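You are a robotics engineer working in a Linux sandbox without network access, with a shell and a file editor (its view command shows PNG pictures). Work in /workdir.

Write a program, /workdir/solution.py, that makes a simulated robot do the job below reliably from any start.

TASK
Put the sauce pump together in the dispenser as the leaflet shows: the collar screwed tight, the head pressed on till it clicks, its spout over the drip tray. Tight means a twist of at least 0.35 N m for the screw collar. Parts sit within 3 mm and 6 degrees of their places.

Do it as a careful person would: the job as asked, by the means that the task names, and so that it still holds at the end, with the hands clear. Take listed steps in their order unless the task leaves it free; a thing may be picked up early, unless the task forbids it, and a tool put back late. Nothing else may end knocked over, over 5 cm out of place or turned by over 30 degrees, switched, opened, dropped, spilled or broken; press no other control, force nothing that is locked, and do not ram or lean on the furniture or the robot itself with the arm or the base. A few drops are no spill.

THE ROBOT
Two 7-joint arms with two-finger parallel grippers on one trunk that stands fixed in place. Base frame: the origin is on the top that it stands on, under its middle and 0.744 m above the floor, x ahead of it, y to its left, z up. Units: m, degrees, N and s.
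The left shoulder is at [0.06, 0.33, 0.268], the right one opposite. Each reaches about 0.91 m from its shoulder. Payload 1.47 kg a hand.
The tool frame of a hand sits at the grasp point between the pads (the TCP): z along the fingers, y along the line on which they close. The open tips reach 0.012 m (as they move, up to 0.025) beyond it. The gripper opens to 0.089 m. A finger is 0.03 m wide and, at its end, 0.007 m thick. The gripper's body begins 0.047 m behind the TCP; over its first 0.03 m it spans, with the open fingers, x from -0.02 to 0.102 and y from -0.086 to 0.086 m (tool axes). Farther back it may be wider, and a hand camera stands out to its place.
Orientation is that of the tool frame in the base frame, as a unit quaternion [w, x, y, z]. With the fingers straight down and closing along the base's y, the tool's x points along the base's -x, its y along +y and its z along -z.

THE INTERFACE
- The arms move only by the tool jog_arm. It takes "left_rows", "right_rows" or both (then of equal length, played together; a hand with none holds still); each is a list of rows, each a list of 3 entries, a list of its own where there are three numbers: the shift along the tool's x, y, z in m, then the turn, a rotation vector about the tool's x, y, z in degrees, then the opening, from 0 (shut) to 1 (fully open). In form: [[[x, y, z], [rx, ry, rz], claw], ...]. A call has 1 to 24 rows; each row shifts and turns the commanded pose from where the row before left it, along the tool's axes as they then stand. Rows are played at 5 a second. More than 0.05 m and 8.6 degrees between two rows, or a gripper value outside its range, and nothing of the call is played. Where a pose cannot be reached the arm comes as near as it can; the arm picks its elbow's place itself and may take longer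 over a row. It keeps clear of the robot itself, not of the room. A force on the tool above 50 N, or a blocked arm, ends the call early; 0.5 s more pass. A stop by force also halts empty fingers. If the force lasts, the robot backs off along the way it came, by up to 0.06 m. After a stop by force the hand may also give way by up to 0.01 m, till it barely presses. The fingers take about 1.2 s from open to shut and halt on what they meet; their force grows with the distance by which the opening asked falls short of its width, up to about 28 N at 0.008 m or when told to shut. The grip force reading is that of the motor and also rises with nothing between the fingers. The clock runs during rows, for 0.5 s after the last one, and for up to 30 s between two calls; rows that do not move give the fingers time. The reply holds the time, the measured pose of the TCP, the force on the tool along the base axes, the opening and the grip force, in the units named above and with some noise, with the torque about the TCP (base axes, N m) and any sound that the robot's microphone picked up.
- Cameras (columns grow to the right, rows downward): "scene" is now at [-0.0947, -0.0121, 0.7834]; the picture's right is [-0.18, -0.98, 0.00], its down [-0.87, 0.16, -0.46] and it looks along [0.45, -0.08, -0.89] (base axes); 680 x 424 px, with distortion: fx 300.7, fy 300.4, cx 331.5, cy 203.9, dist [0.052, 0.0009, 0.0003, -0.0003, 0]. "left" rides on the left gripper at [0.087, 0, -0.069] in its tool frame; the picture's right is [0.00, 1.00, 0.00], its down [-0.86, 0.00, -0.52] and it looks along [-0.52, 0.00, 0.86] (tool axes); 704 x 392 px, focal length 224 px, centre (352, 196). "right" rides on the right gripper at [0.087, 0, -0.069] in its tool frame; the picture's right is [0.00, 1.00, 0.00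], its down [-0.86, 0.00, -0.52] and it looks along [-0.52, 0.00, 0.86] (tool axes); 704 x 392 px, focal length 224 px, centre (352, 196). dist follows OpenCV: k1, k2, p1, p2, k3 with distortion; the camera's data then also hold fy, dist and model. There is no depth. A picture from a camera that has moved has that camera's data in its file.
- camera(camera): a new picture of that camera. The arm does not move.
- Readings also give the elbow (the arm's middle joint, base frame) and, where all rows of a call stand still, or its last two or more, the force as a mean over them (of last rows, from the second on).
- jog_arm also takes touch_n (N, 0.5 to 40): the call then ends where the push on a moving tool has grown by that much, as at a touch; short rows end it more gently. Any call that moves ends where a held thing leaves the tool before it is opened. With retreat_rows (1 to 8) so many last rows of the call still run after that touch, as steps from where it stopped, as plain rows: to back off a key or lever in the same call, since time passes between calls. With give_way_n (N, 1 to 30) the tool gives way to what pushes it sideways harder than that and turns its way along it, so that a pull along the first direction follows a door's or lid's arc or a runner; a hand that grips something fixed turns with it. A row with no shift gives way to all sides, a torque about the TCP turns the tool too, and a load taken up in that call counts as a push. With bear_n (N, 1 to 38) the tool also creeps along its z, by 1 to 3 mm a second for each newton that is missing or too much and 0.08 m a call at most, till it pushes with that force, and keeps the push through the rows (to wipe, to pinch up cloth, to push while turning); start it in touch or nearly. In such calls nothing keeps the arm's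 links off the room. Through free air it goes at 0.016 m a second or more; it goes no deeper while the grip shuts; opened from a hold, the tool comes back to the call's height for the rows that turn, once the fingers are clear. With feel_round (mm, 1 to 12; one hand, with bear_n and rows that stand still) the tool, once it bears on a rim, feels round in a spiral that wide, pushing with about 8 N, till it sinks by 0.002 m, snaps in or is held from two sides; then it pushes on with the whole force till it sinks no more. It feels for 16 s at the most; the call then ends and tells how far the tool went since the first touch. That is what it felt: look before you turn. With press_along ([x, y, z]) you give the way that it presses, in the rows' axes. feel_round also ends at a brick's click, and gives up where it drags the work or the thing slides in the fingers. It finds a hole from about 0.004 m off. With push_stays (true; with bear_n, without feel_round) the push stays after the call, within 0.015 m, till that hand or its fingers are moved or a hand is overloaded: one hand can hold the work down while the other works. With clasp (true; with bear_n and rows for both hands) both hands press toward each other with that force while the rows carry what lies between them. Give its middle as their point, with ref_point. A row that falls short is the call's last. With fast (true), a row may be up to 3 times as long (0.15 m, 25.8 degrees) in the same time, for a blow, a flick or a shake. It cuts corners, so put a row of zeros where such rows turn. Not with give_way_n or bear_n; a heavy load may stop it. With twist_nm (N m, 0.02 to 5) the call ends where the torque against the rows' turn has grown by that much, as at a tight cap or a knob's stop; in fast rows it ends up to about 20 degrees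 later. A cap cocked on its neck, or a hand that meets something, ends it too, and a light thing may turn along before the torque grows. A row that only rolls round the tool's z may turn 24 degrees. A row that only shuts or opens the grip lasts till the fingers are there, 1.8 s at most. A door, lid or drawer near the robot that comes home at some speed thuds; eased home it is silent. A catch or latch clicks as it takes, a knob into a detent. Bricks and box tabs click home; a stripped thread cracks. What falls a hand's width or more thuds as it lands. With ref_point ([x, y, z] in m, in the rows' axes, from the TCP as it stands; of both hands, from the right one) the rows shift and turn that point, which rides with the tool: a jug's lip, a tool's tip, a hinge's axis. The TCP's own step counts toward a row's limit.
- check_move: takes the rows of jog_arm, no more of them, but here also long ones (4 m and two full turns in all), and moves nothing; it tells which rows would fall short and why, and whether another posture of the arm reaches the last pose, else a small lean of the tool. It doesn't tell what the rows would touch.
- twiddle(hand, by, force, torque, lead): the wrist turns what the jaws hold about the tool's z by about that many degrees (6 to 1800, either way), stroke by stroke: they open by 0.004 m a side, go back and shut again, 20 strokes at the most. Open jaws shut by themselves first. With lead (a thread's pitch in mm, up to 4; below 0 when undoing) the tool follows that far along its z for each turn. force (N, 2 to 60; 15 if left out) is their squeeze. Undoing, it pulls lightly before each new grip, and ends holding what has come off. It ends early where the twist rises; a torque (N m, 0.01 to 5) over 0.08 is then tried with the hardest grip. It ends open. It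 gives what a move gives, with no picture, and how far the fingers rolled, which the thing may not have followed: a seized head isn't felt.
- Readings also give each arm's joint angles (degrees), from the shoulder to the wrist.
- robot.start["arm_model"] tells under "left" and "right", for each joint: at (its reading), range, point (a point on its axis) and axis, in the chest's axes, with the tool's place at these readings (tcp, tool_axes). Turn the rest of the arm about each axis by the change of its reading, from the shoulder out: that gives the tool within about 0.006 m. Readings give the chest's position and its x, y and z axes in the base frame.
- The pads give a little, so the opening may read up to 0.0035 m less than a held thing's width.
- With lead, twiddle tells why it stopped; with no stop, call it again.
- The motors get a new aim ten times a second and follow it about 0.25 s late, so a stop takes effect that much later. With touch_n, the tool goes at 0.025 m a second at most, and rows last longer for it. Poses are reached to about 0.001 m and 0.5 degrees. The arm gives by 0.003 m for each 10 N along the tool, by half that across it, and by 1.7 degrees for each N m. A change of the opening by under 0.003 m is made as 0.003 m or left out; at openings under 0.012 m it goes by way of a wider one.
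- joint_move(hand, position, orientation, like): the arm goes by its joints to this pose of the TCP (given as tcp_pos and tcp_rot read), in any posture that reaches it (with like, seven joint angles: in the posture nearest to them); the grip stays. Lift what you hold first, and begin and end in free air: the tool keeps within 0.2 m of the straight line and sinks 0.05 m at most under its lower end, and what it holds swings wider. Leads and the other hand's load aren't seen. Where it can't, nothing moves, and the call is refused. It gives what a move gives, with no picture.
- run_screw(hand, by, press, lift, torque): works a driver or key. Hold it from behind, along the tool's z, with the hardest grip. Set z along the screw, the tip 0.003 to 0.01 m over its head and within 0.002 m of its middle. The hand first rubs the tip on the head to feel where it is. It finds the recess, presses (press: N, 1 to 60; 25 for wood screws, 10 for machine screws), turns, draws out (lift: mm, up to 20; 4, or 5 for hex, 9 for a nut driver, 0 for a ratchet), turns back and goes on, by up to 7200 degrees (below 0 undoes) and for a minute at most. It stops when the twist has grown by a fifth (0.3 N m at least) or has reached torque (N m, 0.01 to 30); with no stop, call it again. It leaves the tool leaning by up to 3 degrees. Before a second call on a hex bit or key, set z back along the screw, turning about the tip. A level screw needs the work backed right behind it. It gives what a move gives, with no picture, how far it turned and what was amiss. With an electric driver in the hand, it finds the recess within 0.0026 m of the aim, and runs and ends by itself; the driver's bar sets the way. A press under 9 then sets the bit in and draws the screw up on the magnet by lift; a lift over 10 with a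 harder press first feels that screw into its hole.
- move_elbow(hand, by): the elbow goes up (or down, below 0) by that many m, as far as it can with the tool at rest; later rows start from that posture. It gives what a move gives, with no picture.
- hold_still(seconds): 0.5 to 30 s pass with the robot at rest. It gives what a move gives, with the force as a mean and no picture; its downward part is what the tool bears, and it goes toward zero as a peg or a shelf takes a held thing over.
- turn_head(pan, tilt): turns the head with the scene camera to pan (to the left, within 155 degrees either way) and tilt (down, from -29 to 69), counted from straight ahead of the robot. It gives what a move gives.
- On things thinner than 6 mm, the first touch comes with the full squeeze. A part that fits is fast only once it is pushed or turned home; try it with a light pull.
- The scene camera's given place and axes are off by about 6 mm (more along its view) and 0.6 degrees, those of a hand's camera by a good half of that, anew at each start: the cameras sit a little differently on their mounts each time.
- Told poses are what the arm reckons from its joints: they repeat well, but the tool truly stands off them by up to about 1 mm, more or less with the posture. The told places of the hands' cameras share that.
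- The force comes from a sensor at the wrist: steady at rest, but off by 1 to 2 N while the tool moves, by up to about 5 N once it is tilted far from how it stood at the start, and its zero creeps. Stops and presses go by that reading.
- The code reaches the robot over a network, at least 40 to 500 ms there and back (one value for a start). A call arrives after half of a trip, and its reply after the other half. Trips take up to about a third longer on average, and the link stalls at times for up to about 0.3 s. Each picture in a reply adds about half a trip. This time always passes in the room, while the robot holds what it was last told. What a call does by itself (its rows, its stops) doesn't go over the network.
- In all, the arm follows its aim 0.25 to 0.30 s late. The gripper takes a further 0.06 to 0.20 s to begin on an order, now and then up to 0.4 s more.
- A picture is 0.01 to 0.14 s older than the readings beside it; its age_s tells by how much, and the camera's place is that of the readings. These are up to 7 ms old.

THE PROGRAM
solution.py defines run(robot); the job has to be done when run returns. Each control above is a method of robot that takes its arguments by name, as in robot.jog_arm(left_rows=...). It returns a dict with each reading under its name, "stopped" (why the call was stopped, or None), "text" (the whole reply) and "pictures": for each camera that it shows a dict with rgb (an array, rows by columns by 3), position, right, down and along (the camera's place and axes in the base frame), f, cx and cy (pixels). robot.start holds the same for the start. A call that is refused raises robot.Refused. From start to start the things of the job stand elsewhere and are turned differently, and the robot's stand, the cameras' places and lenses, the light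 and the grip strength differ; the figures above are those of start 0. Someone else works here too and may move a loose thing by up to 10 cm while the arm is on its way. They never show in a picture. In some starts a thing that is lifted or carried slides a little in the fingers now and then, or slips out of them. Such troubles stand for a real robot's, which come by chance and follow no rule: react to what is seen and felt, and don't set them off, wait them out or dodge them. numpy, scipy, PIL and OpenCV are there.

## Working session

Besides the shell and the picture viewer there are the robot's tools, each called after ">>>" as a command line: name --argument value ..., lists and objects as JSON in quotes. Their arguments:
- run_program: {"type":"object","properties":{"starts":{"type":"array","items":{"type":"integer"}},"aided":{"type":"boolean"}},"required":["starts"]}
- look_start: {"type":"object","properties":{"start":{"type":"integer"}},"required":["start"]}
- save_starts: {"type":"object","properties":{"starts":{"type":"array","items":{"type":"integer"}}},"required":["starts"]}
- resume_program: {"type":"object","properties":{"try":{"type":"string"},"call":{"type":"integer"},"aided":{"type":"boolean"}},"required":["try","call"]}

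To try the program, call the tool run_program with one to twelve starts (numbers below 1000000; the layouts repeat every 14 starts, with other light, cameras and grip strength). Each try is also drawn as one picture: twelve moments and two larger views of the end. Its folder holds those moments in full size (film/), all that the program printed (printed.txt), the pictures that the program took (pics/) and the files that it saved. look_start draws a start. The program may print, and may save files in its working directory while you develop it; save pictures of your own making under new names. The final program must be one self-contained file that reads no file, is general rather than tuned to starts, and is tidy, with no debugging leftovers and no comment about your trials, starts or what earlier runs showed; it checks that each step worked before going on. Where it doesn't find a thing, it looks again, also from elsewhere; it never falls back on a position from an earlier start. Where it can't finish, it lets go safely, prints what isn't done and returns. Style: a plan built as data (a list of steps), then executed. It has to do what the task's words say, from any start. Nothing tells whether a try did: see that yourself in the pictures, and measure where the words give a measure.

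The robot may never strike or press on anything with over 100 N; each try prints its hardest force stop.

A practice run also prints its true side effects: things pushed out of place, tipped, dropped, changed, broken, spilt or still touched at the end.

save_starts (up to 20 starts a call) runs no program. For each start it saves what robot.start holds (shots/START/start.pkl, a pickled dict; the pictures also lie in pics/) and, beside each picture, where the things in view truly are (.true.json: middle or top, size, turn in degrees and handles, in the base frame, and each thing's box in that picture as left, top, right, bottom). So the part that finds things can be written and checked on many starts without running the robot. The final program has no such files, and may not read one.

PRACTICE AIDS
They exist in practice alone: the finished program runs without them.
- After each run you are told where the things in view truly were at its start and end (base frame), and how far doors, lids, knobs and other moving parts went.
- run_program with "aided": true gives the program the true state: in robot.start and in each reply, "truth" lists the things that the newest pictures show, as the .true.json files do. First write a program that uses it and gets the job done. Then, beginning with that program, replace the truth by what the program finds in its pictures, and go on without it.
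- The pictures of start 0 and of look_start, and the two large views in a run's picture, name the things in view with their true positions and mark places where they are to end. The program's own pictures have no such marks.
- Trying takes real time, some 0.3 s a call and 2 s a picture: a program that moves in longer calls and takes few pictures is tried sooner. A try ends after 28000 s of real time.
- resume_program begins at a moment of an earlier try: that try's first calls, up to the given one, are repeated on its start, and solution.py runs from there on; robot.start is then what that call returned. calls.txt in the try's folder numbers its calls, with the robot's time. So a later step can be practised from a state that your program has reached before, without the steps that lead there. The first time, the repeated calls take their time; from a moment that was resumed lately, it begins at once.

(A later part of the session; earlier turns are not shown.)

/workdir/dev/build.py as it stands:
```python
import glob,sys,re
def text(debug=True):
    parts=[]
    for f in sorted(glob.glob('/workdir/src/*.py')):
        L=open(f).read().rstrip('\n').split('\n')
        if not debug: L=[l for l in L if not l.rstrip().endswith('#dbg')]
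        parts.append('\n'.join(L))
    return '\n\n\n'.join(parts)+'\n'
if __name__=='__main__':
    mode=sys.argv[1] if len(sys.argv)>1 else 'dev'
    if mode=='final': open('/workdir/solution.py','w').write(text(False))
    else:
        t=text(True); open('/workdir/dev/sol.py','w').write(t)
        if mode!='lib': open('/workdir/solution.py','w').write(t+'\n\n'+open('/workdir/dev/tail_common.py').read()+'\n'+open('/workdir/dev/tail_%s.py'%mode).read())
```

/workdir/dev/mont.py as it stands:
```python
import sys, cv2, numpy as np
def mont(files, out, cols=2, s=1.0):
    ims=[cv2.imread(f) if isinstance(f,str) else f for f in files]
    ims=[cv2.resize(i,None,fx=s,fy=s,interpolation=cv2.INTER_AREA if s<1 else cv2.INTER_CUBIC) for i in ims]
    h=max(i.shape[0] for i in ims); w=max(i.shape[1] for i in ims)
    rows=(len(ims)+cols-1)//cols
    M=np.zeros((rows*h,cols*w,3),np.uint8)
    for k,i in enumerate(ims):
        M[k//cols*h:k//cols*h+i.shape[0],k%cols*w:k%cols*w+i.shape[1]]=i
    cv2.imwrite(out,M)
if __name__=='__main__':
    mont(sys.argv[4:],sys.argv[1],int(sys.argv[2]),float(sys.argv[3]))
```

```bash
cd /workdir && cat src/70_errands.py src/72_finding.py
```

```text
# ---------------------------------------------------------------- choosing grasps

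FINGER_PLAY = 0.014  # how much wider than a part the fingers come down
SPINS = span(0, 345, 15)
ACROSS_SPOUT, ALONG_SPOUT = np.array([-20, 0, 20, 160, 180, 200]), (-98, -82, 82, 98)
TILTS = np.array([0, 10, 20, 30, 45, 60])  # of the fingers against a part's axis
LIFT = 0.1
EASY = 4  # an errand that costs less is not worth bettering


@dataclass(frozen=True)
class Part:
    """How a part is held and where it goes.  Heights are above the dispenser's plate."""
    shape: Shape
    width: float  # where it is gripped
    depth: float  # how far the fingertips go below its top
    entry: float  # the height of its foot where it meets the pump
    engaged: float  # the height of its foot below which it has surely gone in
    seat: float  # the height of its foot when it is in place
    ledge: float  # the height of what is then under the fingertips
    tilt: float  # how far the fingers may slant when they put it in
    by_foot: bool = False  # whether it is held by its foot rather than by its top

    @property
    def opening(self):
        return self.width + FINGER_PLAY

    @property
    def inverted(self):
        return replace(self, by_foot=True, width=np.ptp(self.shape.solids[0].corners[:, 0]))

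    @property
    def end(self):
        """The frame, in the part's own, in which the end that is held is the top."""
        return shift(self.shape.height * Z) @ turn(X, 180) if self.by_foot else np.eye(4)

    def seated(self, room, rise=0.0):
        return Thing(self.shape, room.dispenser.pose @ shift((self.seat + rise) * Z))

    def grasp(self, spin, tilt, lying=False):
        """The tool's pose in the part's frame, and how far the fingertips stay above its foot."""
        side, angle = (1 if tilt >= 0 else -1), np.radians(abs(tilt))
        aside, depth = min(0.015 * np.cos(angle), 0.002 / max(np.tan(angle), 1e-6)), self.depth
        if lying:
            depth -= 0.0025 * (self.shape is HEAD)  # one finger has to stop short of the spout
            more = max(-0.005, 0.03 * np.cos(angle) - self.width / 2 + 0.0015) - aside
            aside, depth = aside + more, depth + max(more, 0) * np.tan(angle)
        corner = shift((side * aside, 0, self.shape.height - depth))
        pad = shift((side * 0.015, 0, -fingertip(self.width)))
        return self.end @ turn(Z, spin) @ corner @ DOWN @ turn(Y, tilt) @ pad, self.shape.height - depth

    def grasps(self, pose, tilt):
        """The grasps at a tilt in which the fingers close level on the part in a pose."""
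        pose = pose @ self.end
        if abs(lean(pose) - abs(tilt)) > 70:
            spins = []
        elif lean(pose) > 45:
            spins = [heading(-pose[2]) + (180 if tilt > 0 else 0)]
        elif self.shape is HEAD:
            spins = ALONG_SPOUT if self.by_foot and tilt else ACROSS_SPOUT
        else:
            spins = SPINS
        lying = lean(pose) > 45 or (self.by_foot and tilt != 0)  # now, or where it is set down
        return np.array([self.grasp(spin, tilt, lying)[0] for spin in spins])


@dataclass
class Errand:
    """One hand's way of taking a part from where it is to a place."""
    cost: float
    hand: Hand
    part: Part
    thing: Thing
    grasp: np.ndarray  # the tool in the part's frame
    lift: np.ndarray  # from the grasp to where the hand hovers
    departure: np.ndarray  # the posture in which it hovers there
    place: np.ndarray = None  # the part's pose where it is let go
    arrival: np.ndarray = None  # the posture in which it hovers over that


def way_out(room, thing):
    """The lift, as upright as may be, on which a part keeps clear of what is round it."""
    balls = filling(thing.shape)
    balls[:, :3] = carry(thing.pose, balls[:, :3])
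    robot = np.vstack([MAST_BALLS, *(plate.pose[:, 3] * (1, 1, 0, 0) + capsule(*LINKS[0][1:])
                                     for plate in room.footplates)])
    lifts = patch(0.04, 0.02) + LIFT * Z
    path = balls + np.pad(lifts[:, None, None] * span(0.1, 1, 0.1)[:, None, None], [(0, 0)] * 3 + [(0, 1)])
    gap = np.minimum(room.distance(path[..., :3], [thing.shape]) - path[..., 3], gaps(path, robot))
    cost = np.exp(-gap.min(2) / 0.004).sum(1) + 20 * np.linalg.norm(lifts[:, :2], axis=1)
    return lifts[cost.argmin()]


def blindness(hand, thing, poses):
    """The share of a part that other things hide from the camera of a hand in each pose."""
    others = [other for other in hand.rig.room.things if other.shape is not thing.shape
              and other.distance(thing.middle[None])[0] < 0.11]
    points = carry(thing.pose, thing.shape.corners[::7])
    eyes = np.repeat((poses @ hand.mount.pose)[:, :3, 3], len(points), axis=0)
    hidden = np.zeros(len(eyes), bool)
    for other in others:
        hidden |= other.hides(np.tile(points, (len(poses), 1)), eyes)
    return hidden.reshape(len(poses), -1).mean(1)


def takings(hand, part, thing, tilt):
    """The ways for a hand to take the part with the fingers at a tilt, as errands with no end yet."""
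    grasps = part.grasps(thing.pose, tilt)
    if len(grasps) == 0:
        return []
    lift = way_out(hand.rig.room, thing)
    costs, departures = hand.approaches(thing.pose @ grasps, lift, part.opening)
    slant = 180 - lean(thing.pose @ grasps[0])
    costs += 3 * blindness(hand, thing, shift(0.03 * Z) @ thing.pose @ grasps) + (slant / 25) ** 2
    costs += 0.002 * sweep(departures, hand.posture)
    return [Errand(cost, hand, part, thing, grasp, lift, departure)
            for cost, grasp, departure in zip(costs, grasps, departures) if np.isfinite(cost)]


def completed(errands, places, rise):
    """The best of one hand's errands when they end at one of the places."""
    if not errands:
        return None
    hand, part = errands[0].hand, errands[0].part
    if part.shape is not HEAD:
        places = (places[:, None] @ turn(Z, SPINS)).reshape(-1, 4, 4)
    poses = places[:, None] @ np.array([errand.grasp for errand in errands])
    where, which = np.nonzero((abs(poses[..., 2, 1]) < 0.1) & (poses[..., 2, 2] < 0))
    _, first, alike = np.unique(poses[where, which].round(4) + 0.0, True, True, axis=0)
    if len(first) == 0:
        return None
    costs, arrivals = hand.approaches(poses[where, which][first], rise * Z, part.opening)
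    costs, arrivals = costs[alike.ravel()], arrivals[alike.ravel()]
    costs += np.array([errand.cost for errand in errands])[which]
    costs += 0.002 * sweep(arrivals, np.array([errand.departure for errand in errands])[which])
    best = costs.argmin()
    if not np.isfinite(costs[best]):
        return None
    return replace(errands[which[best]], cost=costs[best], place=places[where[best]], arrival=arrivals[best])


def either_way(thing):
    """The thing; if it lies and its ends are alike, also the same thing end for end."""
    if lean(thing.pose) < 45 or thing.shape not in (SPRING, RING):
        return [thing]
    return [thing, Thing(thing.shape, thing.pose @ PARTS[thing.shape].inverted.end)]


def cheapest(errands):
    return min(filter(None, errands), key=lambda errand: errand.cost, default=None)


def best_errand(rig, part, thing, ending, steepest):
    """The cheapest errand for a part, steeper tilts being tried only while they may pay."""
    best = None
    for tilt in sorted({*TILTS, *-TILTS}, key=abs):
        if abs(tilt) > steepest or (best and best.cost < EASY + (tilt / 12) ** 2):
            break
        places, rise = ending(part.grasp(0, tilt, lean(thing.pose) > 45)[1])
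        best = cheapest([best, *(completed(takings(hand, part, variant, tilt), places, rise)
                                 for hand in rig.hands for variant in either_way(thing))])
    return best


def errand_to_pump(rig, part, thing):
    """The best way to take the part straight to the dispenser, if there is one."""
    def ending(free_length):
        foot = max(part.seat, part.ledge + 0.0025 - free_length)
        return part.seated(rig.room, foot - part.seat).pose[None], part.entry + 0.03 - foot

    return best_errand(rig, part, thing, ending, part.tilt)


def errand_to_spot(rig, part, thing, spot):
    """The best way to stand the part upright on a spot, if there is one."""
    places = shift(spot) @ turn(Z, span(0, 315, 45) if part.shape is HEAD else [0])
    return best_errand(rig, part, thing, lambda _: (places, LIFT), 60)


def free_spots(rig, thing):
    """Some roomy spots on the counter, those that both hands reach well first."""
    spots = rig.room.cells(0.05, border=0.08)
    raised = np.c_[spots + 0.06 * Z, np.zeros(len(spots))]
    robot = np.vstack([MAST_BALLS, *(hand.column for hand in rig.hands)])
    free = np.minimum(rig.room.distance(spots + 0.01 * Z, [thing.shape]), gaps(raised, robot) - 0.04)
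    spots = spots[free > 0.06]
    costs = np.linalg.norm(spots - 0.38 * X, axis=1) + 0.4 * np.linalg.norm(spots - thing.middle, axis=1)
    return spots[np.argsort(costs)[:24:3]]


def errand_to_stand(rig, part, thing):
    """A way to stand the part up where it can be taken to the dispenser, if there is one."""
    best = None
    for spot in free_spots(rig, thing):
        errand = errand_to_spot(rig, part, thing, spot)
        if errand and errand_to_pump(rig, part, Thing(part.shape, errand.place)):
            best = cheapest([best, errand])
            if best.cost < EASY:
                break
    return best


def ways_to_take(rig, parts, thing, tilts):
    """For each hand, its ways to take the thing by any of the holds, at the tilts to either side."""
    holds = list(itertools.product(parts, either_way(thing), {*tilts, *np.negative(tilts)}))
    return [[errand for hold in holds for errand in takings(hand, *hold)] for hand in rig.hands]


def ways_to_lay(rig, part, thing):
    """Ways to take a fallen part, the plainest first, each with the part as it is to rest after."""
    if lean(thing.pose) > 135:
        sides = [Thing(part.shape, frame(resting(part.shape, rest).pose[:3, :3], thing.middle))
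                 for rest in FALLEN[part.shape][:-1]]
        yield ways_to_take(rig, [part.inverted], thing, (30, 45, 60)), sides
        yield ways_to_take(rig, [part.inverted], thing, [0]), [thing]
    elif lean(thing.pose) > 45:
        depths = span(part.depth, 0.036, 0.006) if part.shape in (SPRING, PLUNGER) else [part.depth]
        for tilts in ([90], (75, 105), (60, 120)):
            yield ways_to_take(rig, [replace(part, depth=depth) for depth in depths], thing, tilts), [thing]


def onward_errand(rig, part, thing, spot):
    """The next step toward the dispenser for a fallen part on a spot, if there is one."""
    if lean(thing.pose) > 135:
        return cheapest(itertools.chain(*ways_to_take(rig, [part.inverted], thing, [45])))
    return errand_to_pump(rig, part, thing) or errand_to_spot(rig, part, thing, spot)


def errand_to_lay(rig, part, thing):
    """A way to lay a fallen part down where it is easier to take, if there is one."""
    for ways, rests in ways_to_lay(rig, part, thing):
        best = None
        for spot, rest, angle in itertools.product(free_spots(rig, thing), rests, range(0, 360, 72)):
            laid = settled(rig.room, rest.moved(shift(spot) @ turn(Z, angle) @ shift(-rest.middle)))
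            errand = cheapest(completed(way, laid.pose[None], LIFT) for way in ways)
            onward = errand and onward_errand(rig, part, laid, spot)
            if onward:
                best = cheapest([best, replace(errand, cost=errand.cost + onward.cost)])
                if best.cost < cheapest(itertools.chain(*ways)).cost + 2 * EASY:
                    break
        if best:
            return best
    return None


def errand_to_clear(rig, part, thing):
    """A way to take a close neighbour out of the part's way, if there is one."""
    others = [other for other in rig.room.loose.values() if other.shape is not part.shape]
    for other in sorted(others, key=lambda other: other.distance(thing.middle[None])[0]):
        if other.distance(thing.middle[None])[0] < 0.06:
            job = rig, PARTS[other.shape], other
            errand = errand_to_stand(*job) or errand_to_lay(*job)
            if errand:
                return errand
    return None


PARTS = {part.shape: part for part in (
    Part(BARREL, width=.0384, depth=.011, entry=.11, engaged=.022, seat=.0175, ledge=.11, tilt=60),
    Part(BALL, width=.014, depth=.0115, entry=.1245, engaged=.13, seat=.049, ledge=.1245, tilt=45),
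    Part(SPRING, width=.022, depth=.012, entry=.1245, engaged=.112, seat=.064, ledge=.1245, tilt=60),
    Part(PLUNGER, width=.012, depth=.028, entry=.1245, engaged=.1225, seat=.106, ledge=.1245, tilt=30),
    Part(COLLAR, width=.0507, depth=.014, entry=.1715, engaged=.111, seat=.1, ledge=.0945, tilt=20),
    Part(RING, width=.0243, depth=.011, entry=.1715, engaged=.131, seat=.128, ledge=.128, tilt=45),
    Part(HEAD, width=.0359, depth=.012, entry=.1715, engaged=.174, seat=.16, ledge=.142, tilt=20))}
# ---------------------------------------------------------------- finding the parts

TILE = 0.03
CAP = Shape("head without its spout", HEAD.solids[:2])
# The least likeness that is believed; the parts that are surest to tell come first.
BELIEF = {RING: .27, HEAD: .25, COLLAR: .33, BARREL: .28, PLUNGER: .29, SPRING: .34, BALL: .4}
UPRIGHT = (0, 0)
# How else each part may come to rest: how far it then leans, and toward which of its sides.
FALLEN = {HEAD: ((82, 82), (82, -82), (180, 0)), RING: ((90, 0),), COLLAR: ((90, 0), (180, 0)),
          BARREL: ((86.3, 0),), PLUNGER: ((97.7, 0),), SPRING: ((90, 0),), BALL: ()}


def likeness(thing, views, offsets=IN_PLACE):
    """How well the views bear out a part, shifted by each offset."""
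    if thing.shape is SPRING:
        return sparkle(thing, views, offsets, 0.8)
    edges = support(thing, views, offsets, 0.6)
    if thing.shape is BALL:
        return sparkle(thing, views, offsets, 0.8) * np.minimum(0.5 + 2 * edges, 1)
    if thing.shape in (RING, HEAD, CAP):
        return edges * np.minimum(verdure(thing, views, offsets) / 0.5, 1)
    return edges


def facing(views, point, count=4):
    """The views that show a place best."""
    def distance(view):
        return np.linalg.norm(point - view.eye)

    around = point + patch(0.015, 0.005)
    views = sorted((view for view in views if view.shows(around).sum() > 4), key=distance)
    return [view for view in views[:count] if distance(view) < min(0.52, distance(views[0]) + 0.12)]


def in_plain_sight(thing, view, distance):
    """Whether the view shows nearly all of the thing from no farther than the distance."""
    return (np.linalg.norm(thing.middle - view.eye) < distance
            and view.shows(view.outline(thing)[0]).mean() > 0.75)


def stirred_tiles(room, views, height):
    """The tiles of the counter over which the views agree on something at a height, surest first."""
    cells = room.cells(0.006, border=0.02) + (height + 0.003) * Z
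    votes = np.zeros((2, len(cells)))
    for view in views:
        reach = min(0.015 * view.focal[0] / (view.eye[2] - cells[0, 2]), 30)
        stir, shown = view.read(view.stir(reach), cells)
        weight = shown * sharpness(np.linalg.norm(cells - view.eye, axis=1))
        votes += [weight * stir, weight]
    votes = votes[0] / (votes[1] + 0.1) - 0.4
    tiles, which = np.unique(np.rint(cells[votes > 0, :2] / TILE), axis=0, return_inverse=True)
    tiles = tiles[np.argsort(-np.bincount(which.ravel(), votes[votes > 0] ** 2))]
    return np.c_[tiles * TILE, np.full(len(tiles), room.top)]


def settled(room, thing):
    """The part set down on the floor under it."""
    return thing.moved(shift((room.floor(thing.middle) - thing.corners[:, 2].min()) * Z))


def swivelled(thing, angles):
    """The thing turned by each angle about the upright through its middle."""
    return [thing.moved(shift(thing.middle) @ turn(Z, angle) @ shift(-thing.middle)) for angle in angles]


def pinned(room, thing, views, reach=0.004):
    """A part fitted to the views from near its pose, and its likeness."""
    views = facing(views, thing.middle + thing.shape.height / 2 * Z)
    turns = [0] if lean(thing.pose) < 5 and thing.shape is not HEAD else span(-12, 12, 4)
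    for step in (reach / 4, 0.0004):
        things = [settled(room, turned) for turned in swivelled(thing, turns)]
        thing, _ = search(things, views, patch(4 * step, step), likeness)
        turns = turns[::2] / 4 if len(turns) > 1 else turns
    if thing.shape not in (BALL, SPRING):
        thing = align(thing, views, slack(.001, .001, .0003, rz=2), reaches=(2, 1.5, 1.5))
    return thing, likeness(thing, views)[0]


def resting(shape, rest):
    """A part about the origin in a way of resting; the head, for a start, without its spout."""
    model, (slope, side) = CAP if shape is HEAD else shape, rest
    return Thing(model, turn(Y, slope) @ turn(Z, -side) @ shift(-model.height / 2 * Z))


def spotted(room, shape, rest, views, tiles):
    """The best pose on the tiles for a part in a way of resting, and its likeness."""
    headings = range(0, 180 if shape in (RING, SPRING) else 360, 15) if rest[0] % 180 else [0]
    found = [(None, 0)]
    for tile in tiles:
        thing = settled(room, resting(shape, rest).moved(shift(tile)))
        near = facing(views, thing.middle + np.ptp(thing.corners[:, 2]) / 2 * Z, 3)
        found.append(search(swivelled(thing, headings), near, patch(TILE / 2, 0.003), likeness))
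    found.sort(key=lambda entry: -entry[1])
    for k, (thing, score) in enumerate(found[:3]):
        if score > 0.5 * BELIEF[shape]:
            if shape is HEAD:
                spouts = swivelled(Thing(HEAD, thing.pose), range(0, 360, 5))
                thing, _ = search(spouts, facing(views, thing.middle), patch(0.002, 0.002))
            found[k] = pinned(room, thing, views)
    return likeliest(found[:3])


def sought(room, shape, rests, views):
    """The best pose anywhere in the views for a part in one of the ways of resting, and its likeness."""
    found = []
    for rest in rests:
        tiles = stirred_tiles(room, views, np.ptp(resting(shape, rest).corners[:, 2]) - 0.003)
        found.append(spotted(room, shape, rest, views, tiles if rest == UPRIGHT else tiles[:12]))
    thing, score = likeliest(found)
    if score > BELIEF[shape] and UPRIGHT in rests:
        for rest in FALLEN[shape]:
            other, rival = spotted(room, shape, rest, views, [thing.middle])
            if rival > 1.1 * score:
                thing, score = other, rival
    return thing, score


def blank_out(room, views, sparing=None):
    """Blanks out in the views all that is known, but for the part that is spared."""
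    things = [*room.things, Thing(FITTINGS, room.dispenser.pose)]
    for view in views:
        view.cover([thing for thing in things if not sparing or thing.shape is not sparing.shape],
                   sparing=sparing)


def recognise(room, views, shapes):
    """Searches the views for those parts: notes the ones that are sure, and guesses at the rest."""
    guesses = {}
    for fallen, shape in itertools.product((False, True), BELIEF):
        if shape in shapes and shape not in room.loose:
            blank_out(room, views)
            thing, score = sought(room, shape, FALLEN[shape] if fallen else [UPRIGHT], views)
            log("   sought", shape.name, thing and int(lean(thing.pose)), round(score, 2), thing and thing.middle)  #dbg
            if score > 0.75 * BELIEF[shape]:
                guesses.setdefault(shape, thing)
            if score > BELIEF[shape]:
                blank_out(room, views, thing)
                reach = 0.32 * (score / BELIEF[shape]) ** 0.5
                witnesses = sum(in_plain_sight(thing, view, reach) for view in facing(views, thing.middle))
                if witnesses >= (1 if lean(thing.pose) < 45 else 2):
                    room.loose[shape] = thing
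    return [thing for shape, thing in guesses.items() if shape not in room.loose]


def review(room, views, target):
    """Fits the target part to new views, and seeks it and its neighbours where the last view lacks them."""
    for shape, thing in list(room.loose.items()):
        blank_out(room, views, thing)
        near = np.linalg.norm(thing.middle - views[-1].eye) < 0.25
        if shape is target or (near and views[-1].shows(thing.corners).mean() > 0.85):
            fitted, _ = pinned(room, thing, views)
            score = likeness(fitted, views[-1:])[0]
            log("   review", shape.name, round(score, 2), ((fitted.middle - thing.middle) * 1000).round(1), wrong(fitted))  #dbg
            if score < (0.75 if shape is target else 0.5) * BELIEF[shape]:
                room.lost[shape] = room.loose.pop(shape).middle
                recognise(room, views[-1:], {shape})
            elif shape is target:
                room.loose[shape] = fitted
```

```bash
cd /workdir && ls runs | tail -8; for s in 173 171; do echo == $s; cat runs/033_start$s/printed.txt | cut -c1-200 | tail -40; done
```

```text
030_start171
030_start172
030_start173
033_start152
033_start154
033_start169
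033_start171
033_start173
== 173
Parking the left arm: the left arm was stopped on its way: refused: it found no way there; nothing moved.
Trying to set the collar on the neck: test drop.
Trying to slide the portion ring onto the stem: test drop.
Trying to press the head on till it clicks: test drop.
Trying to press the head on till it clicks: test drop.
Traceback (most recent call last):
  File "solution.py", line 2270, in run
    if not carry_out(rig, step):
           ~~~~~~~~~^^^^^^^^^^^
  File "solution.py", line 2257, in carry_out
    step.action(rig, *step.arguments)
    ~~~~~~~~~~~^^^^^^^^^^^^^^^^^^^^^^
  File "solution.py", line 2200, in stand_clear
    hand.visit(away[np.argmin(sweep(away, hand.posture) + 100 * hand.misgiving(away))])
                    ~~~~~~~~~^^^^^^^^^^^^^^^^^^^^^^^^^^^^^^^^^^^^^^^^^^^^^^^^^^^^^^^^
ValueError: attempt to get argmin of an empty sequence
== 171
Parking the left arm: there is no free way for the left arm.
Parking the left arm: there is no free way for the left arm.
Parking the left arm: there is no free way for the left arm.
Parking the left arm: there is no free way for the left arm.
Parking the left arm: there is no free way for the left arm.
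Parking the left arm: there is no free way for the left arm.
Parking the left arm: there is no free way for the left arm.
Parking the left arm: there is no free way for the left arm.
Parking the left arm: there is no free way for the left arm.
Parking the left arm: there is no free way for the left arm.
Parking the left arm: there is no free way for the left arm.
Parking the left arm: there is no free way for the left arm.
Trying to set the collar on the neck: test drop.
Trying to slide the portion ring onto the stem: test drop.
Trying to press the head on till it clicks: test drop.
Trying to press the head on till it clicks: test drop.
The pump is put together.
```

```bash
cd /workdir && cat dev/tools.py | head -80; cat dev/lg.sh; grep -n -E ">>|DONE|errand|travel" runs/033_start171/log.txt | cut -c1-170 | head -70
```

```text
import sys,pickle,glob,json,time,os
sys.path.insert(0,'/workdir/dev')
import build; open('/workdir/dev/sol.py','w').write(build.text(True))
from sol import *
from mont import mont
import sol; sol.log=lambda *a:None
np.set_printoptions(precision=4,suppress=True,linewidth=170)
def toolpose(L,h):
    w,x,y,z=L[h+'_tcp_rot']; return frame(Rotation.from_quat([x,y,z,w]).as_matrix(),L[h+'_tcp_pos'])
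NOMINAL=frame(Rotation.from_matrix(np.array([[0,1,0],[-0.8563,0,-0.5165],[-0.5165,0,0.8563]]).T).as_matrix(),[0.087,0,-0.069])
def oldview(f,h,mount):
    D=pickle.load(open(f,'rb')); L=D['last']
    return View(D['pic'],toolpose(L,h),mount,np.zeros((0,4)),L[h+'_gripper_width'])
def crop(view,things,centre=None,half=50,s=5,gamma=0.75,pts=None,dots=True):
    if centre is None: centre=view.project(things[0].middle)
    if np.isscalar(half): half=(half,half)
    o=np.array(centre)-half; M=np.array([[s,0,-o[0]*s],[0,s,-o[1]*s]],float)
    im=cv2.warpAffine(view.rgb[:,:,::-1].copy(),M,(int(2*half[0]*s),int(2*half[1]*s)),flags=cv2.INTER_CUBIC); im=(255*(im/255.)**gamma).astype(np.uint8)
    P=[] if pts is None else [pts]
    for t in things:
        p,n=view.outline(t); P.append(p[view.shows(p)])
    if dots and P:
        for u in (view.project(np.vstack(P))-o)*s:
            if abs(u).max()<1e4: cv2.circle(im,(int(u[0]*8),int(u[1]*8)),8 if s>1.5 else 5,(255,0,255),-1,cv2.LINE_AA,3)
    return im
def label(im,t):
    cv2.putText(im,str(t),(3,14),0,0.45,(0,0,0),3); cv2.putText(im,str(t),(3,14),0,0.45,(0,255,255),1); return im
def fmt(T): return (T[:3,3]*1000).round(1).tolist(),Rotation.from_matrix(T[:3,:3]).as_rotvec(degrees=True).round(2).tolist()
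NAMES={'pump barrel':BARREL,'valve ball':BALL,'pump spring':SPRING,'pump plunger':PLUNGER,'portion ring':RING,'screw collar':COLLAR,'pump head':HEAD,'drying stand':STAND,'sauce pump leaflet':LEAFLET}
def true_thing(t):
    sh=NAMES[t['name']]; c=np.array(t['centre'],float); yaw=t['yaw']
    if sh is HEAD: yaw-=90; c-=0.0345*turn(Z,yaw)[:3,0]
    if sh is BALL or t['tilt']<20: return Thing(sh,shift(c-Z*sh.height/2)@turn(Z,yaw))
    return Thing(sh,shift(c)@turn(Z,yaw+90)@turn(Y,90)@shift(-Z*sh.height/2))
def truths(s):
    T={}
    top=None
    for k in [s]+[k for k in SHOTS if k%14==s%14]:
      for c in ('scene','left','right'):
        for t in json.load(open(f'/workdir/shots/{k}/pics/000_{c}.true.json'))['things']:
            if t['name'] in NAMES: T.setdefault(NAMES[t['name']].name,true_thing(t))
    return T
M0=Mount(NOMINAL@twist(np.r_[-.0061,-.0008,-.0018,np.radians([.02,.24,.13])]))
M32=Mount(NOMINAL@twist(np.r_[.0008,.0039,-.0026,np.radians([.14,.21,.08])]))
def startview(s):
    D=pickle.load(open(f'/workdir/shots/{s}/start.pkl','rb')); arms={h:Arm(D['arm_model'][h],np.array(D['chest position'])) for h in('left','right')}
    balls=np.vstack([MAST_BALLS]+[a.balls(np.array(D[h+'_joint angles']),FULL_OPENING)[0] for h,a in arms.items()])
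    p=D['pictures']['scene']; return View(p,told_pose(p),Mount(np.eye(4)),balls+[0,0,0,.008]),arms,D
SHOTS=sorted(int(s) for s in os.listdir('/workdir/shots'))
class FakeRobot:
    class Refused(Exception): pass
    def __init__(s,D): s.start=D; s.state=dict(D); s.n=0
    def joint_move(s,hand,position,orientation,like):
        s.state=dict(s.state); s.state.update({hand+'_joint angles':like,hand+'_tcp_pos':position,hand+'_tcp_rot':orientation,'stopped':None}); s.n+=1; return s.state
def fakerig(s):
    v,arms,D=startview(s); rig=Rig(FakeRobot(D)); T=truths(s); lay=pickle.load(open('/workdir/dev/layouts_raw.pkl','rb'))
    P=np.mean([lay[k] for k in lay if k%14==s%14],0); P=shift([P[0,3],P[1,3],T['leaflet'].pose[2,3]+.003])@turn(Z,heading(P[:3,0]))
    rig.room=room=Room(Thing(DISPENSER,P),[h.base for h in rig.hands]); room.leaflet=T['leaflet']; room.stand=T.get('drying stand') or find_stand(room,[v])[0]
    room.loose={t.shape:t for t in T.values() if t.shape in PARTS}
    for t in room.loose.values():
        if lean(t.pose)<45: t.pose[2,3]=room.floor(t.pose[:3,3])
    return rig
BYNAME={s.name:s for s in PARTS}
def loadroom(S):
    room=Room(Thing(DISPENSER,S['dispenser'].copy()),S['bases'])
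    if S['leaflet'] is not None: room.leaflet=Thing(LEAFLET,S['leaflet'].copy())
    if S['stand'] is not None: room.stand=Thing(STAND,S['stand'].copy())
    room.loose={BYNAME[k]:Thing(BYNAME[k],v.copy()) for k,v in S['loose'].items()}; room.fitted={BYNAME[k]:v.copy() for k,v in S['fitted'].items()}
    return room
def loadview(f,mounts=None):
    D=pickle.load(open(f,'rb')); pic=D['pic']; pic['rgb']=cv2.imdecode(pic['png'],1)
    m=mounts[D['hand']] if mounts else Mount(D['state']['mounts'][D['hand']].copy())
    if int(f.split('runs/')[1][:3])<=16: D['balls'][:,3]+=np.where((D['balls'][:,3]>.005)&(D['balls'][:,3]<.016),.0053,0)
    v=View(pic,D['carrier'],m,D['balls'],D['width']); v.D=D; v.truth={NAMES[t['name']]:true_thing(t) for t in D['truth'] or [] if t['name'] in NAMES}; return v
def loadrun(d):
    F=sorted(glob.glob(d+'/v???.pkl')); S=pickle.load(open(d+'/end.pkl','rb')) if os.path.exists(d+'/end.pkl') else pickle.load(open(F[-1],'rb'))['state']
    mounts={k:Mount(v) for k,v in S['mounts'].items()}; V=[loadview(f,mounts) for f in F]; T={}
    for v in V:
        for k,t in v.truth.items(): T.setdefault(k,t)
    return loadroom(S),V,T
for d in "$@"; do echo "== $d"; grep -E "${P:-errand|in hand|fitted|lowered|inspect|stroke|>>|Error}" $d/log.txt | cut -c1-${W:-170}; grep -A12 Traceback $d/printed.txt; done
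2:DONE find the dispenser t=0
3:   travel left [ 39.  20.   7.  81.  -1.  79. -67.] [-2.1  0.2  2.4 -0.2 -0.6  0.2  0.4] None
4:   travel left [49. 29.  0. 81.  0. 70.  4.] [-1.2 -0.   1.4  0.  -0.5 -0.1  0.3] None
7:   travel left [ 43.  10.  -0. 108.   0.  62.  43.] [-0.7 -0.2  0.8  0.3 -0.2 -0.5  0.4] None
10:   travel left [42. 29.  0. 79. -0. 72. 20.] [-2.1  0.3  3.  -0.6 -1.5  0.4  0.9] None
11:   travel left [42. 49.  0. 49.  0. 82. -3.] [-0.5 -0.2  1.1  0.5 -0.8 -0.2  0.3] None
14:   travel left [ 40.  29.   1.  50.  -0. 101.  -3.] [-0.6 -0.1  1.   0.1 -0.5 -0.1  0.3] None
15:   travel left [ 40.  10.   0.  50.   0. 120.  -3.] [-1.5  0.5  2.  -0.7 -0.3  0.3  0.3] None
16:   travel right [-30. -21.  10. 122.   4.  78.  99.] [-0.   0.1  0.2 -0.2 -0.3  0.1  0. ] None
17:   travel right [ -5. -19.   5. 130.   2.  69.  60.] [-0.1  0.   0.1  0.   0.2 -0.  -0.3] None
18:   travel right [ 21. -17.   0. 138.   0.  59.  21.] [-0.3  0.1  0.3  0.1 -0.  -0.2  0. ] None
21:   travel right [  2. -43.   0. 156.   0.  67.  47.] [ 0.4  0.  -0.3  0.  -0.2 -0.2  0.1] None
24:   travel right [ 24. -36.  -0. 152.  -0.  64.  24.] [-1.1  0.1  1.3 -0.   0.4 -0.  -0.2] None
25:   travel right [ 46. -29.  -0. 148.   0.  61.   1.] [-1.2 -0.1  1.2 -0.   0.6 -0.  -0.8] None
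29:DONE calibrate the hand cameras t=44
39:   travel right [ 28.  -9.   1. 125.   0.  64. -47.] [-0.1  0.2  0.2 -0.3 -0.2  0.2  0.5] None
40:   travel right [ 11.  10.   0. 102.   0.  67. -94.] [-0.5  0.3  0.4 -0.4 -0.   0.4 -0. ] None
41:   travel right [  -6.   30.    0.   79.    0.   71. -141.] [ 0.2  0.1 -0.3 -0.1  0.1  0.  -0.1] None
46:>> Parking the left arm: there is no free way for the left arm.
47:>> Parking the left arm: there is no free way for the left arm.
48:>> Parking the left arm: there is no free way for the left arm.
49:   travel left [ 40.  10.   0.  50.   0. 120.  -3.] [-1.5  0.   1.9  0.  -0.3  0.1  0.4] None
50:   travel right [ 10.  10.  -0.  96.   0.  74. -94.] [-1.2  0.1  1.3 -0.1 -0.2  0.1  0.2] None
51:   travel right [ 25. -10.  -0. 113.   0.  77. -47.] [-0.7 -0.1  0.6  0.   0.2 -0.  -0.3] None
52:   travel right [ 40. -30.   0. 130.   0.  80.   0.] [-1.  -0.2  0.6  0.2  0.5  0.  -0.7] None
53:   travel right [ 57. -28.   0. 137.   0.  70.  37.] [-2.3 -0.2  2.1  0.2  0.7 -0.2 -0.6] None
54:   travel right [ 74. -25.   0. 145.   0.  60.  74.] [-2.7 -0.   2.5  0.1  1.2 -0.1 -0.9] None
58:   travel right [ 80. -50.   0. 130.   0. 100.   0.] [-2.7 -0.1  1.3  0.   1.1  0.  -1.6] None
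59:   travel right [100. -50.   0. 130.   0. 100. -82.] [-1.5 -0.1  0.9  0.   0.6  0.  -1. ] None
60:   travel right [120. -50.   0. 130.   0. 100. -82.] [-2.3  0.   1.   0.   0.9  0.  -1.4] None
61:   travel right [143. -38.  -0. 153.   0.  64. -82.] [-2.3  0.1  2.1 -0.1  1.5  0.2 -1.2] None
65:   travel right [ 120.  -50.    0.  130.    0.  100. -120.] [-1.5 -0.2  0.7  0.1  0.6 -0.1 -0.6] None
66:   travel right [ 100.  -50.    0.  130.    0.  100. -120.] [-0.8  0.   0.2  0.   0.4  0.  -0.7] None
67:   travel right [  79.  -32.    0.  132.    0.   79. -121.] [-0.6  0.3  0.4 -0.1  0.2  0.2 -0.4] None
68:   travel right [  59.  -13.   -0.  134.    0.   59. -121.] [ 0.6  0.4 -0.6 -0.3 -0.   0.4 -0.1] None
72:>> Parking the left arm: there is no free way for the left arm.
73:>> Parking the left arm: there is no free way for the left arm.
74:>> Parking the left arm: there is no free way for the left arm.
75:   travel right [  57.  -30.   -4.  132.   -2.   78. -126.] [-0.4 -0.2  0.2  0.1  0.2 -0.1 -0.2] None
76:   travel right [  40.  -30.    0.  130.    0.   80. -120.] [ 0.3  0.  -0.3  0.   0.   0.  -0.1] None
77:   travel right [ 15. -16.  -0. 122.   0.  74. -47.] [ 1.1  0.  -1.  -0.  -0.3 -0.   0.1] None
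78:   travel right [-10.  -1.  -0. 113.   0.  68.  26.] [ 8.9  0.1 -8.9 -0.2 -0.1  0.2  0.3] None
79:   travel right [-36.  13.   0. 105.   0.  63.  99.] [ 1.4 -0.1 -1.6  0.1  0.5 -0.2 -0. ] None
83:   travel right [-12.  26.  -1.  85.   0.  69. 100.] [-0.9  0.2  1.1 -0.3 -0.5  0.3  0.4] None
84:   travel right [ 10.  38.   0.  66.   0.  75. 100.] [ 0.5 -0.2 -0.6  0.2  0.2 -0.2 -0. ] None
88:>> Parking the left arm: there is no free way for the left arm.
89:>> Parking the left arm: there is no free way for the left arm.
90:>> Parking the left arm: there is no free way for the left arm.
91:   travel right [25.  4. -0. 78.  0. 98. 84.] [-7.  -0.3  7.4  0.3 -0.4 -0.4  0.2] None
92:   travel right [ 40. -30.   0.  90.   0. 120.  68.] [-2.9 -0.2  1.6  0.1  0.6 -0.1 -1.1] None
93:   travel right [ 60. -30.   0. 110.   0. 100.  68.] [-3.3  0.3  2.1 -0.3  1.   0.3 -1.4] None
94:   travel right [ 68.   4.   0. 116.   0.  60.  68.] [-4.2  0.1  4.2 -0.1 -0.2  0.1  0.1] None
98:>> Parking the left arm: there is no free way for the left arm.
99:>> Parking the left arm: there is no free way for the left arm.
100:>> Parking the left arm: there is no free way for the left arm.
101:   travel right [ 60. -10.   0. 130.   0.  60.   0.] [-0.2 -0.3  0.1  0.2 -0.1 -0.1  0. ] None
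102:   travel right [ 43. -26.   0. 143.  -0.  63. -32.] [-0.8 -0.1  0.8  0.   0.2 -0.1 -0.1] None
103:   travel right [ 26. -41.  -0. 155.   0.  66. -64.] [ 0.  -0.2 -0.3  0.2  0.1 -0.1 -0.2] None
113:DONE find the parts t=231
114:errand barrel left True 2.0 tilt 0 lean 0 [ 44.  24.  33.  93. -14.  67.   4.] [57. 36. -0. 63.  0. 81.  5.]
115:   travel right [ 23. -45.  -0. 123.   0. 103. -64.] [ 0.7 -0.2 -0.4  0.1 -0.2 -0.1  0.3] None
116:   travel right [ 20. -50.   0.  90.   0. 140. -64.] [ 0.6 -0.1  0.1  0.  -0.2 -0.2  0.2] None
117:   travel left [41. 17. 17. 71. -7. 94.  1.] [ 0.4  0.1 -0.1 -0.4 -0.4  0.2  0.2] None
118:   travel left [ 44.  24.  33.  93. -14.  67.   4.] [ 0.4 -0.  -0.4 -0.   0.   0.1 -0. ] None
131:   travel left [57. 36. -0. 63.  0. 81.  5.] [-0.8  0.2  1.3 -0.4 -0.7  0.2  0.5] None
141:   travel left [ 48.  32.  -2.  75.   1.  73. 115.] [ 1.  -0.  -1.3  0.2  0.9 -0.3 -0.5] None
142:   travel left [ 57.  36.   0.  73.   0.  71. 125.] [ 0.7 -0.2 -1.2  0.1  0.8 -0.2 -0.7] None
146:DONE put the barrel into the dispenser's neck t=276
147:errand ball left True 2.7 tilt 0 lean 0 [ 49.  32.  35.  99. -21.  56.  93.] [57. 36.  0. 75.  0. 69. 95.]
148:   travel left [ 49.  32.  35.  99. -21.  56.  93.] [-0.7  0.4  0.8 -0.3 -0.4  0.4  0. ] None
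```

```bash
cd /workdir && cat src/40_body.py; tail -25 runs/033_start173/log.txt | cut -c1-220
```

```text
# ---------------------------------------------------------------- the robot's body

# Capsules in mm.  Links: (link, end, end, radius) of the right arm stretched upward.
LINKS = (
    (0, (0, 0, 10), (0, 0, 150), 48), (0, (-50, 0, 45), (-85, 0, 45), 25),
    (1, (0, 0, 160), (0, -8, 240), 47), (1, (0, -22, 268), (0, 35, 268), 52),
    (2, (0, 78, 268), (0, 78, 375), 48), (2, (0, 60, 385), (0, 0, 390), 48),
    (2, (0, 0, 400), (0, 0, 450), 46), (3, (0, 0, 450), (52, 30, 550), 46),
    (3, (52, 35, 561), (52, -15, 561), 46), (4, (52, -58, 561), (0, -50, 615), 44),
    (4, (-15, -50, 630), (-25, 5, 640), 46), (4, (-25, 0, 640), (-25, 0, 745), 46),
    (5, (-25, -10, 760), (-25, -55, 820), 32), (5, (-25, -55, 830), (-25, -50, 903), 38),
    (6, (-25, -20, 903), (-25, 20, 903), 44), (6, (-25, 0, 903), (-101, 0, 905), 45),
    (6, (-101, 0, 895), (-101, 0, 965), 44))
# The gripper with its camera, in the tool frame.
GRIPPER = (
    ((0, 0, -170), (0, 0, -150), 40), ((0, 48, -165), (0, 48, -165), 12),
    ((0, -48, -165), (0, -48, -165), 12), ((0, -14, -125), (0, 14, -125), 40),
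    ((0, -22, -92), (0, 22, -92), 31), ((0, -30, -67), (0, 30, -67), 23),
    ((-36, 0, -92), (-36, 0, -108), 20), ((88, -4, -80), (88, 4, -80), 19),
    ((35, 0, -122), (80, 0, -87), 9))
MAST = (((0, 0, 10), (0, 0, 65), 50), ((35, 0, 120), (-70, 0, 120), 35),
        ((-10, 0, 130), (-150, 0, 740), 25))
HEAD_BALL = (-0.14, 0, 0.78, 0.12)
TOOL = 7
LINK_MARGIN, GRIPPER_MARGIN, FINGER_MARGIN = 0.012, 0.006, 0.0005
ELBOW_SWINGS = (0, -30, 30, -60, 60)


def capsule(one, other, radius):
    """Balls (x, y, z, radius in m) that fill a capsule given in mm."""
    count = int(np.ceil(np.linalg.norm(np.subtract(one, other)) / (0.8 * radius))) + 1
    return np.c_[np.linspace(one, other, count), np.full(count, radius)] / 1000


def finger_balls(width):
    """Balls that fill both fingers and their linkage, in the tool frame."""
    y, z = 500 * width, 1000 * fingertip(width)
    plate = grid(np.linspace(-11, 11, 4), [y + 4], np.linspace(z - 36, z - 4, 5), [4]) / 1000
    back = grid((-6, 6), [y + 8], (z - 24, z - 33), [7]) / 1000
    knuckles = np.linspace((0, y + 12, z - 48, 14), (0, y + 30, z - 78, 14), 4) / 1000
    one = np.vstack([plate, back, knuckles, (0, y / 2000 + 0.035, -0.08, 0.014)])
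    return np.vstack([one, one * (1, -1, 1, 1)])


def filling(shape):
    """Balls that fill a part, in its own frame."""
    balls = []
    for solid in shape.solids:
        low, high = solid.corners.min(0), solid.corners.max(0)
        radius = (high - low).min() / 2
        counts = np.ceil((high - low) / radius - 1.01).astype(int)
        balls.append(grid(*map(np.linspace, low + radius, high - radius, counts), [radius]))
    return np.vstack(balls)


def gaps(balls, others):
    """For each ball, the gap to the nearest of the others."""
    a, b = balls[..., :3].astype(np.float32), others[..., :3].astype(np.float32)
    square = a @ np.swapaxes(-2 * b, -1, -2)
    square += (a * a).sum(-1)[..., None] + 1e-6
    square += (b * b).sum(-1)[..., None, :]
    distance = np.sqrt(square, out=square)
    distance -= others[..., None, :, 3]
    return distance.min(-1) - balls[..., 3]


MAST_BALLS = np.vstack([capsule(*entry) for entry in MAST])
GRIPPER_BALLS = np.vstack([capsule(*entry) for entry in GRIPPER])


class Arm:
    """Kinematics and bulk of one arm.  Postures are rows of seven joint angles."""

    def __init__(self, model, chest):
        self.limits = np.array(model["range"], float)
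        self.axes, self.points, undo = [], [], np.eye(4)
        for axis, point, angle in zip(unit(np.array(model["axis"])), model["point"] + chest,
                                      model["at"]):
            self.axes.append(undo[:3, :3] @ axis)
            self.points.append(carry(undo, point[None])[0])
            undo = undo @ shift(point) @ turn(axis, -angle) @ shift(-point)
        self.axes, self.points = np.array(self.axes), np.array(self.points)
        axes = Rotation.from_matrix(np.transpose(model["tool_axes"])).as_matrix()
        self.stretched = undo @ frame(axes, model["tcp"] + chest)
        self.base = self.points[0] * (1, 1, 0)
        mirror = (1, -np.sign(self.base[1]), 1, 1)
        capsules = [capsule(*entry[1:]) * mirror + np.r_[self.base, 0] for entry in LINKS]
        self.link_balls = np.vstack(capsules)
        self.link_of = np.repeat([entry[0] for entry in LINKS], [len(c) for c in capsules])
        self.column = np.vstack([capsule((0, 0, 10), (0, 0, 240), 50), (0, 0, 0.28, 0.068)])
        self.column[:, :3] += self.base

    def frames(self, postures):
        """How each link has moved from the stretched posture; last, the tool's pose."""
        frames = [np.broadcast_to(np.eye(4), postures.shape[:-1] + (4, 4))]
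        for joint, (axis, point) in enumerate(zip(self.axes, self.points)):
            motion = turn(axis, postures[..., joint])
            motion[..., :3, 3] = point - motion[..., :3, :3] @ point
            frames.append(frames[-1] @ motion)
        frames[TOOL] = frames[TOOL] @ self.stretched
        return np.stack(frames, -3)

    def tool(self, postures):
        return self.frames(postures)[..., TOOL, :, :]

    def balls(self, postures, width, load=np.zeros((0, 4))):
        """The arm's balls in each posture, and each ball's link and safety margin."""
        groups = (self.link_balls, GRIPPER_BALLS, finger_balls(width), load)
        balls = np.vstack(groups)
        links = np.r_[self.link_of, [TOOL] * (len(balls) - len(self.link_of))]
        margins = np.repeat((LINK_MARGIN, GRIPPER_MARGIN, FINGER_MARGIN, 0), list(map(len, groups)))
        frames = self.frames(postures)
        placed = np.tile(balls, postures.shape[:-1] + (1, 1))
        for link in range(1, TOOL + 1):
            placed[..., links == link, :3] = carry(frames[..., link, :, :], balls[links == link, :3])
        return placed, links, margins

    def solve(self, goals, postures, freedom=np.ones(7), rounds=8):
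        """Postures near the given ones that put the tool at the goals, and which are usable."""
        for _ in range(rounds):
            frames = self.frames(postures)
            tool, rotations = frames[:, TOOL], frames[:, :TOOL, :3, :3]
            axes = np.einsum("njab,jb->nja", rotations, self.axes)
            points = np.einsum("njab,jb->nja", rotations, self.points) + frames[:, :TOOL, :3, 3]
            slope = np.concatenate([np.cross(axes, tool[:, None, :3, 3] - points), 0.2 * axes], 2)
            slope *= freedom[:, None]
            turned = Rotation.from_matrix(goals[:, :3, :3] @ tool[:, :3, :3].transpose(0, 2, 1))
            error = np.c_[goals[:, :3, 3] - tool[:, :3, 3], 0.2 * turned.as_rotvec()]
            miss = np.linalg.norm(error, axis=1)
            damping = (1e-5 + 0.1 * miss ** 2)[:, None, None] * np.eye(6)
            step = slope @ np.linalg.solve(slope.transpose(0, 2, 1) @ slope + damping, error[..., None])
            postures = postures + np.degrees(step[..., 0]) * freedom
        return postures, miss < 5e-4

    def postures(self, goals, swings=ELBOW_SWINGS):
        """Elbow-up postures for the goals, one for each swing, and the goal each one is for."""
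        which = np.repeat(np.arange(len(goals)), len(swings))
        goals, swing = goals[which], np.tile(swings, len(goals))
        wrist = goals[:, :3, 3] - 0.2465 * goals[:, :3, 2] - self.base
        reach, way = np.hypot(wrist[:, 0], wrist[:, 1]), self.axes[0, 2]
        shoulder = np.interp(reach, (0.15, 0.7), (-45, 45))
        elbow = np.interp(reach, (0.15, 0.7), (150, 55))
        seeds = np.c_[way * (heading(wrist) + swing), shoulder, -way * swing, elbow, 0 * swing,
                      180 - shoulder - elbow, 0 * swing]
        roll = heading((inverse(self.tool(seeds)) @ goals)[:, :3, 0])
        seeds[:, 6] = roll * (self.axes[6] @ self.stretched[:3, 2])
        postures, reached = self.solve(goals, seeds, np.array([1, 1, 0.05, 1, 1, 1, 1]), 16)
        postures = wrap(postures)
        usable = reached & np.isfinite(self.strain(postures))
        return postures[usable], which[usable]

    def strain(self, postures):
        """The cost of awkward postures; infinite near a joint's end, stretched or wrist-locked."""
        room = np.minimum(postures - self.limits[:, 0], self.limits[:, 1] - postures).min(-1)
        room = np.minimum.reduce([room - 14, postures[..., 3] - 30, abs(postures[..., 5]) - 10])
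        cost = np.exp(-np.maximum(room, 0) / 12) + (abs(postures[..., [2, 4]]).sum(-1) / 120) ** 2
        return np.where(room > 0, cost, np.inf)
   glide [-0.3  0.6 41.4] off [ 0.4 -0.4  1.7] [0.1 0.1 0. ] F [ 0.1 -0.3 -0.1] q [ 44.  38.   2.  63.  -1.  79. -43.]  
   glide [ 0.3 -0.4  9.7] off [-0.5 -0.4 -1.1] [-0.3  0.   0. ] F [ 0.1  0.  -0.4] q [ 44.  38.   2.  64.  -1.  78. -43.]  
   push [ 0.  0. -2.] 0.0009 of 0.0067 [-0.4 -0.8  1.6] [0.   0.04 0.02] [0.  0.3] 0.4 None 
   push [-0.2 -0.4 -4. ] 0.0009 of 0.0067 [-0.9 -1.4  4.9] [-0.02  0.04  0.02] [0.3 0.4] 0.4 None 
   push [-0.6 -1.1 -6. ] 0.0009 of 0.0067 [ 0.  -0.1  6.7] [0.04 0.05 0.02] [0.2 0.2] 0.4 None 
   push [-0.7 -1.2 -8. ] 0.0009 of 0.0067 [-0.8 -1.9  9.2] [-0.01  0.06  0.01] [0.2 0.3] 0.4 None 
   push [ -1.1  -2.1 -10. ] 0.001 of 0.0067 [ 0.5 -0.4 11.4] [0.03 0.04 0.04] [0.1 0. ] 0.5 None 
   push [ -0.9  -2.2 -12. ] 0.001 of 0.0067 [-1.3 -1.2 14.3] [-0.08  0.12  0.02] [0.3 0.1] 0.5 None 
   push [ -1.5  -2.8 -14. ] 0.001 of 0.0067 [-0.8 -0.5 16.3] [-0.04  0.11  0.02] [ 0.2 -0.1] 0.7 None 
   push [ -1.9  -2.9 -16. ] 0.0011 of 0.0067 [-1.5 -1.4 18.4] [-0.01  0.14  0.03] [ 0.3 -0.1] 0.8 None 
   push [ -2.6  -3.4 -18. ] 0.0014 of 0.0067 [-0.8 -1.2 20.2] [-0.03  0.12  0.02] [ 0.2 -0.5] 0.9 None 
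   push [ -3.   -3.8 -20. ] 0.0015 of 0.0067 [ 0.2 -1.1 21.9] [0.04 0.08 0.01] [-0.3 -0.7] 1.4 None 
   push [ -2.8  -4.  -22. ] 0.0015 of 0.0067 [-1.1 -1.7 23.6] [-0.01  0.09  0.01] [-0.1 -0.7] 1.3 None 
   push [ -3.2  -4.4 -24. ] 0.0017 of 0.0067 [-1.2 -1.2 25.2] [0.03 0.08 0.02] [-0.2 -0.8] 1.6 None 
   push [ -3.6  -4.6 -26. ] 0.0019 of 0.0067 [-1.5 -1.6 27.4] [0.03 0.13 0.02] [ 0.  -0.8] 1.6 None 
   push [ -4.2  -5.  -28. ] 0.002 of 0.0067 [-1.4 -1.7 29.7] [0.02 0.06 0.01] [-0.2 -0.7] 1.8 None 
   HEARD snap
   push [ -4.7  -5.4 -30. ] 0.0064 of 0.0067 [-0.2 -1.  27.4] [0.   0.07 0.  ] [-0.3 -1.2] 1.6 None 
   glide [ -0.2   0.1 -56.2] off [ 0.4  0.2 -0.4] [ 0.2 -0.   0. ] F [ 0.  -0.7 -0.8] q [ 44.  39.   2.  55.  -2.  86. -42.]  
   travel right [ 45.  39.  -0.  57.   0.  84. -43.] [ 0.4 -0.  -0.3 -0.2  0.1  0.3 -0. ] None
   picture 65 right check head t=693 cpu=86
   dispenser [-0.2 -0.1 -0. ] [0.424]
   inspect head 0.43 ([0.0, -0.0, 1.5], [0.0, 0.0, -0.0]) ('err', [0.2, -0.8, 0.8], 'lean 0.0/0', 'yaw -1')
DONE press the head on till it clicks t=693
DONE point the spout over the drip tray t=693
```

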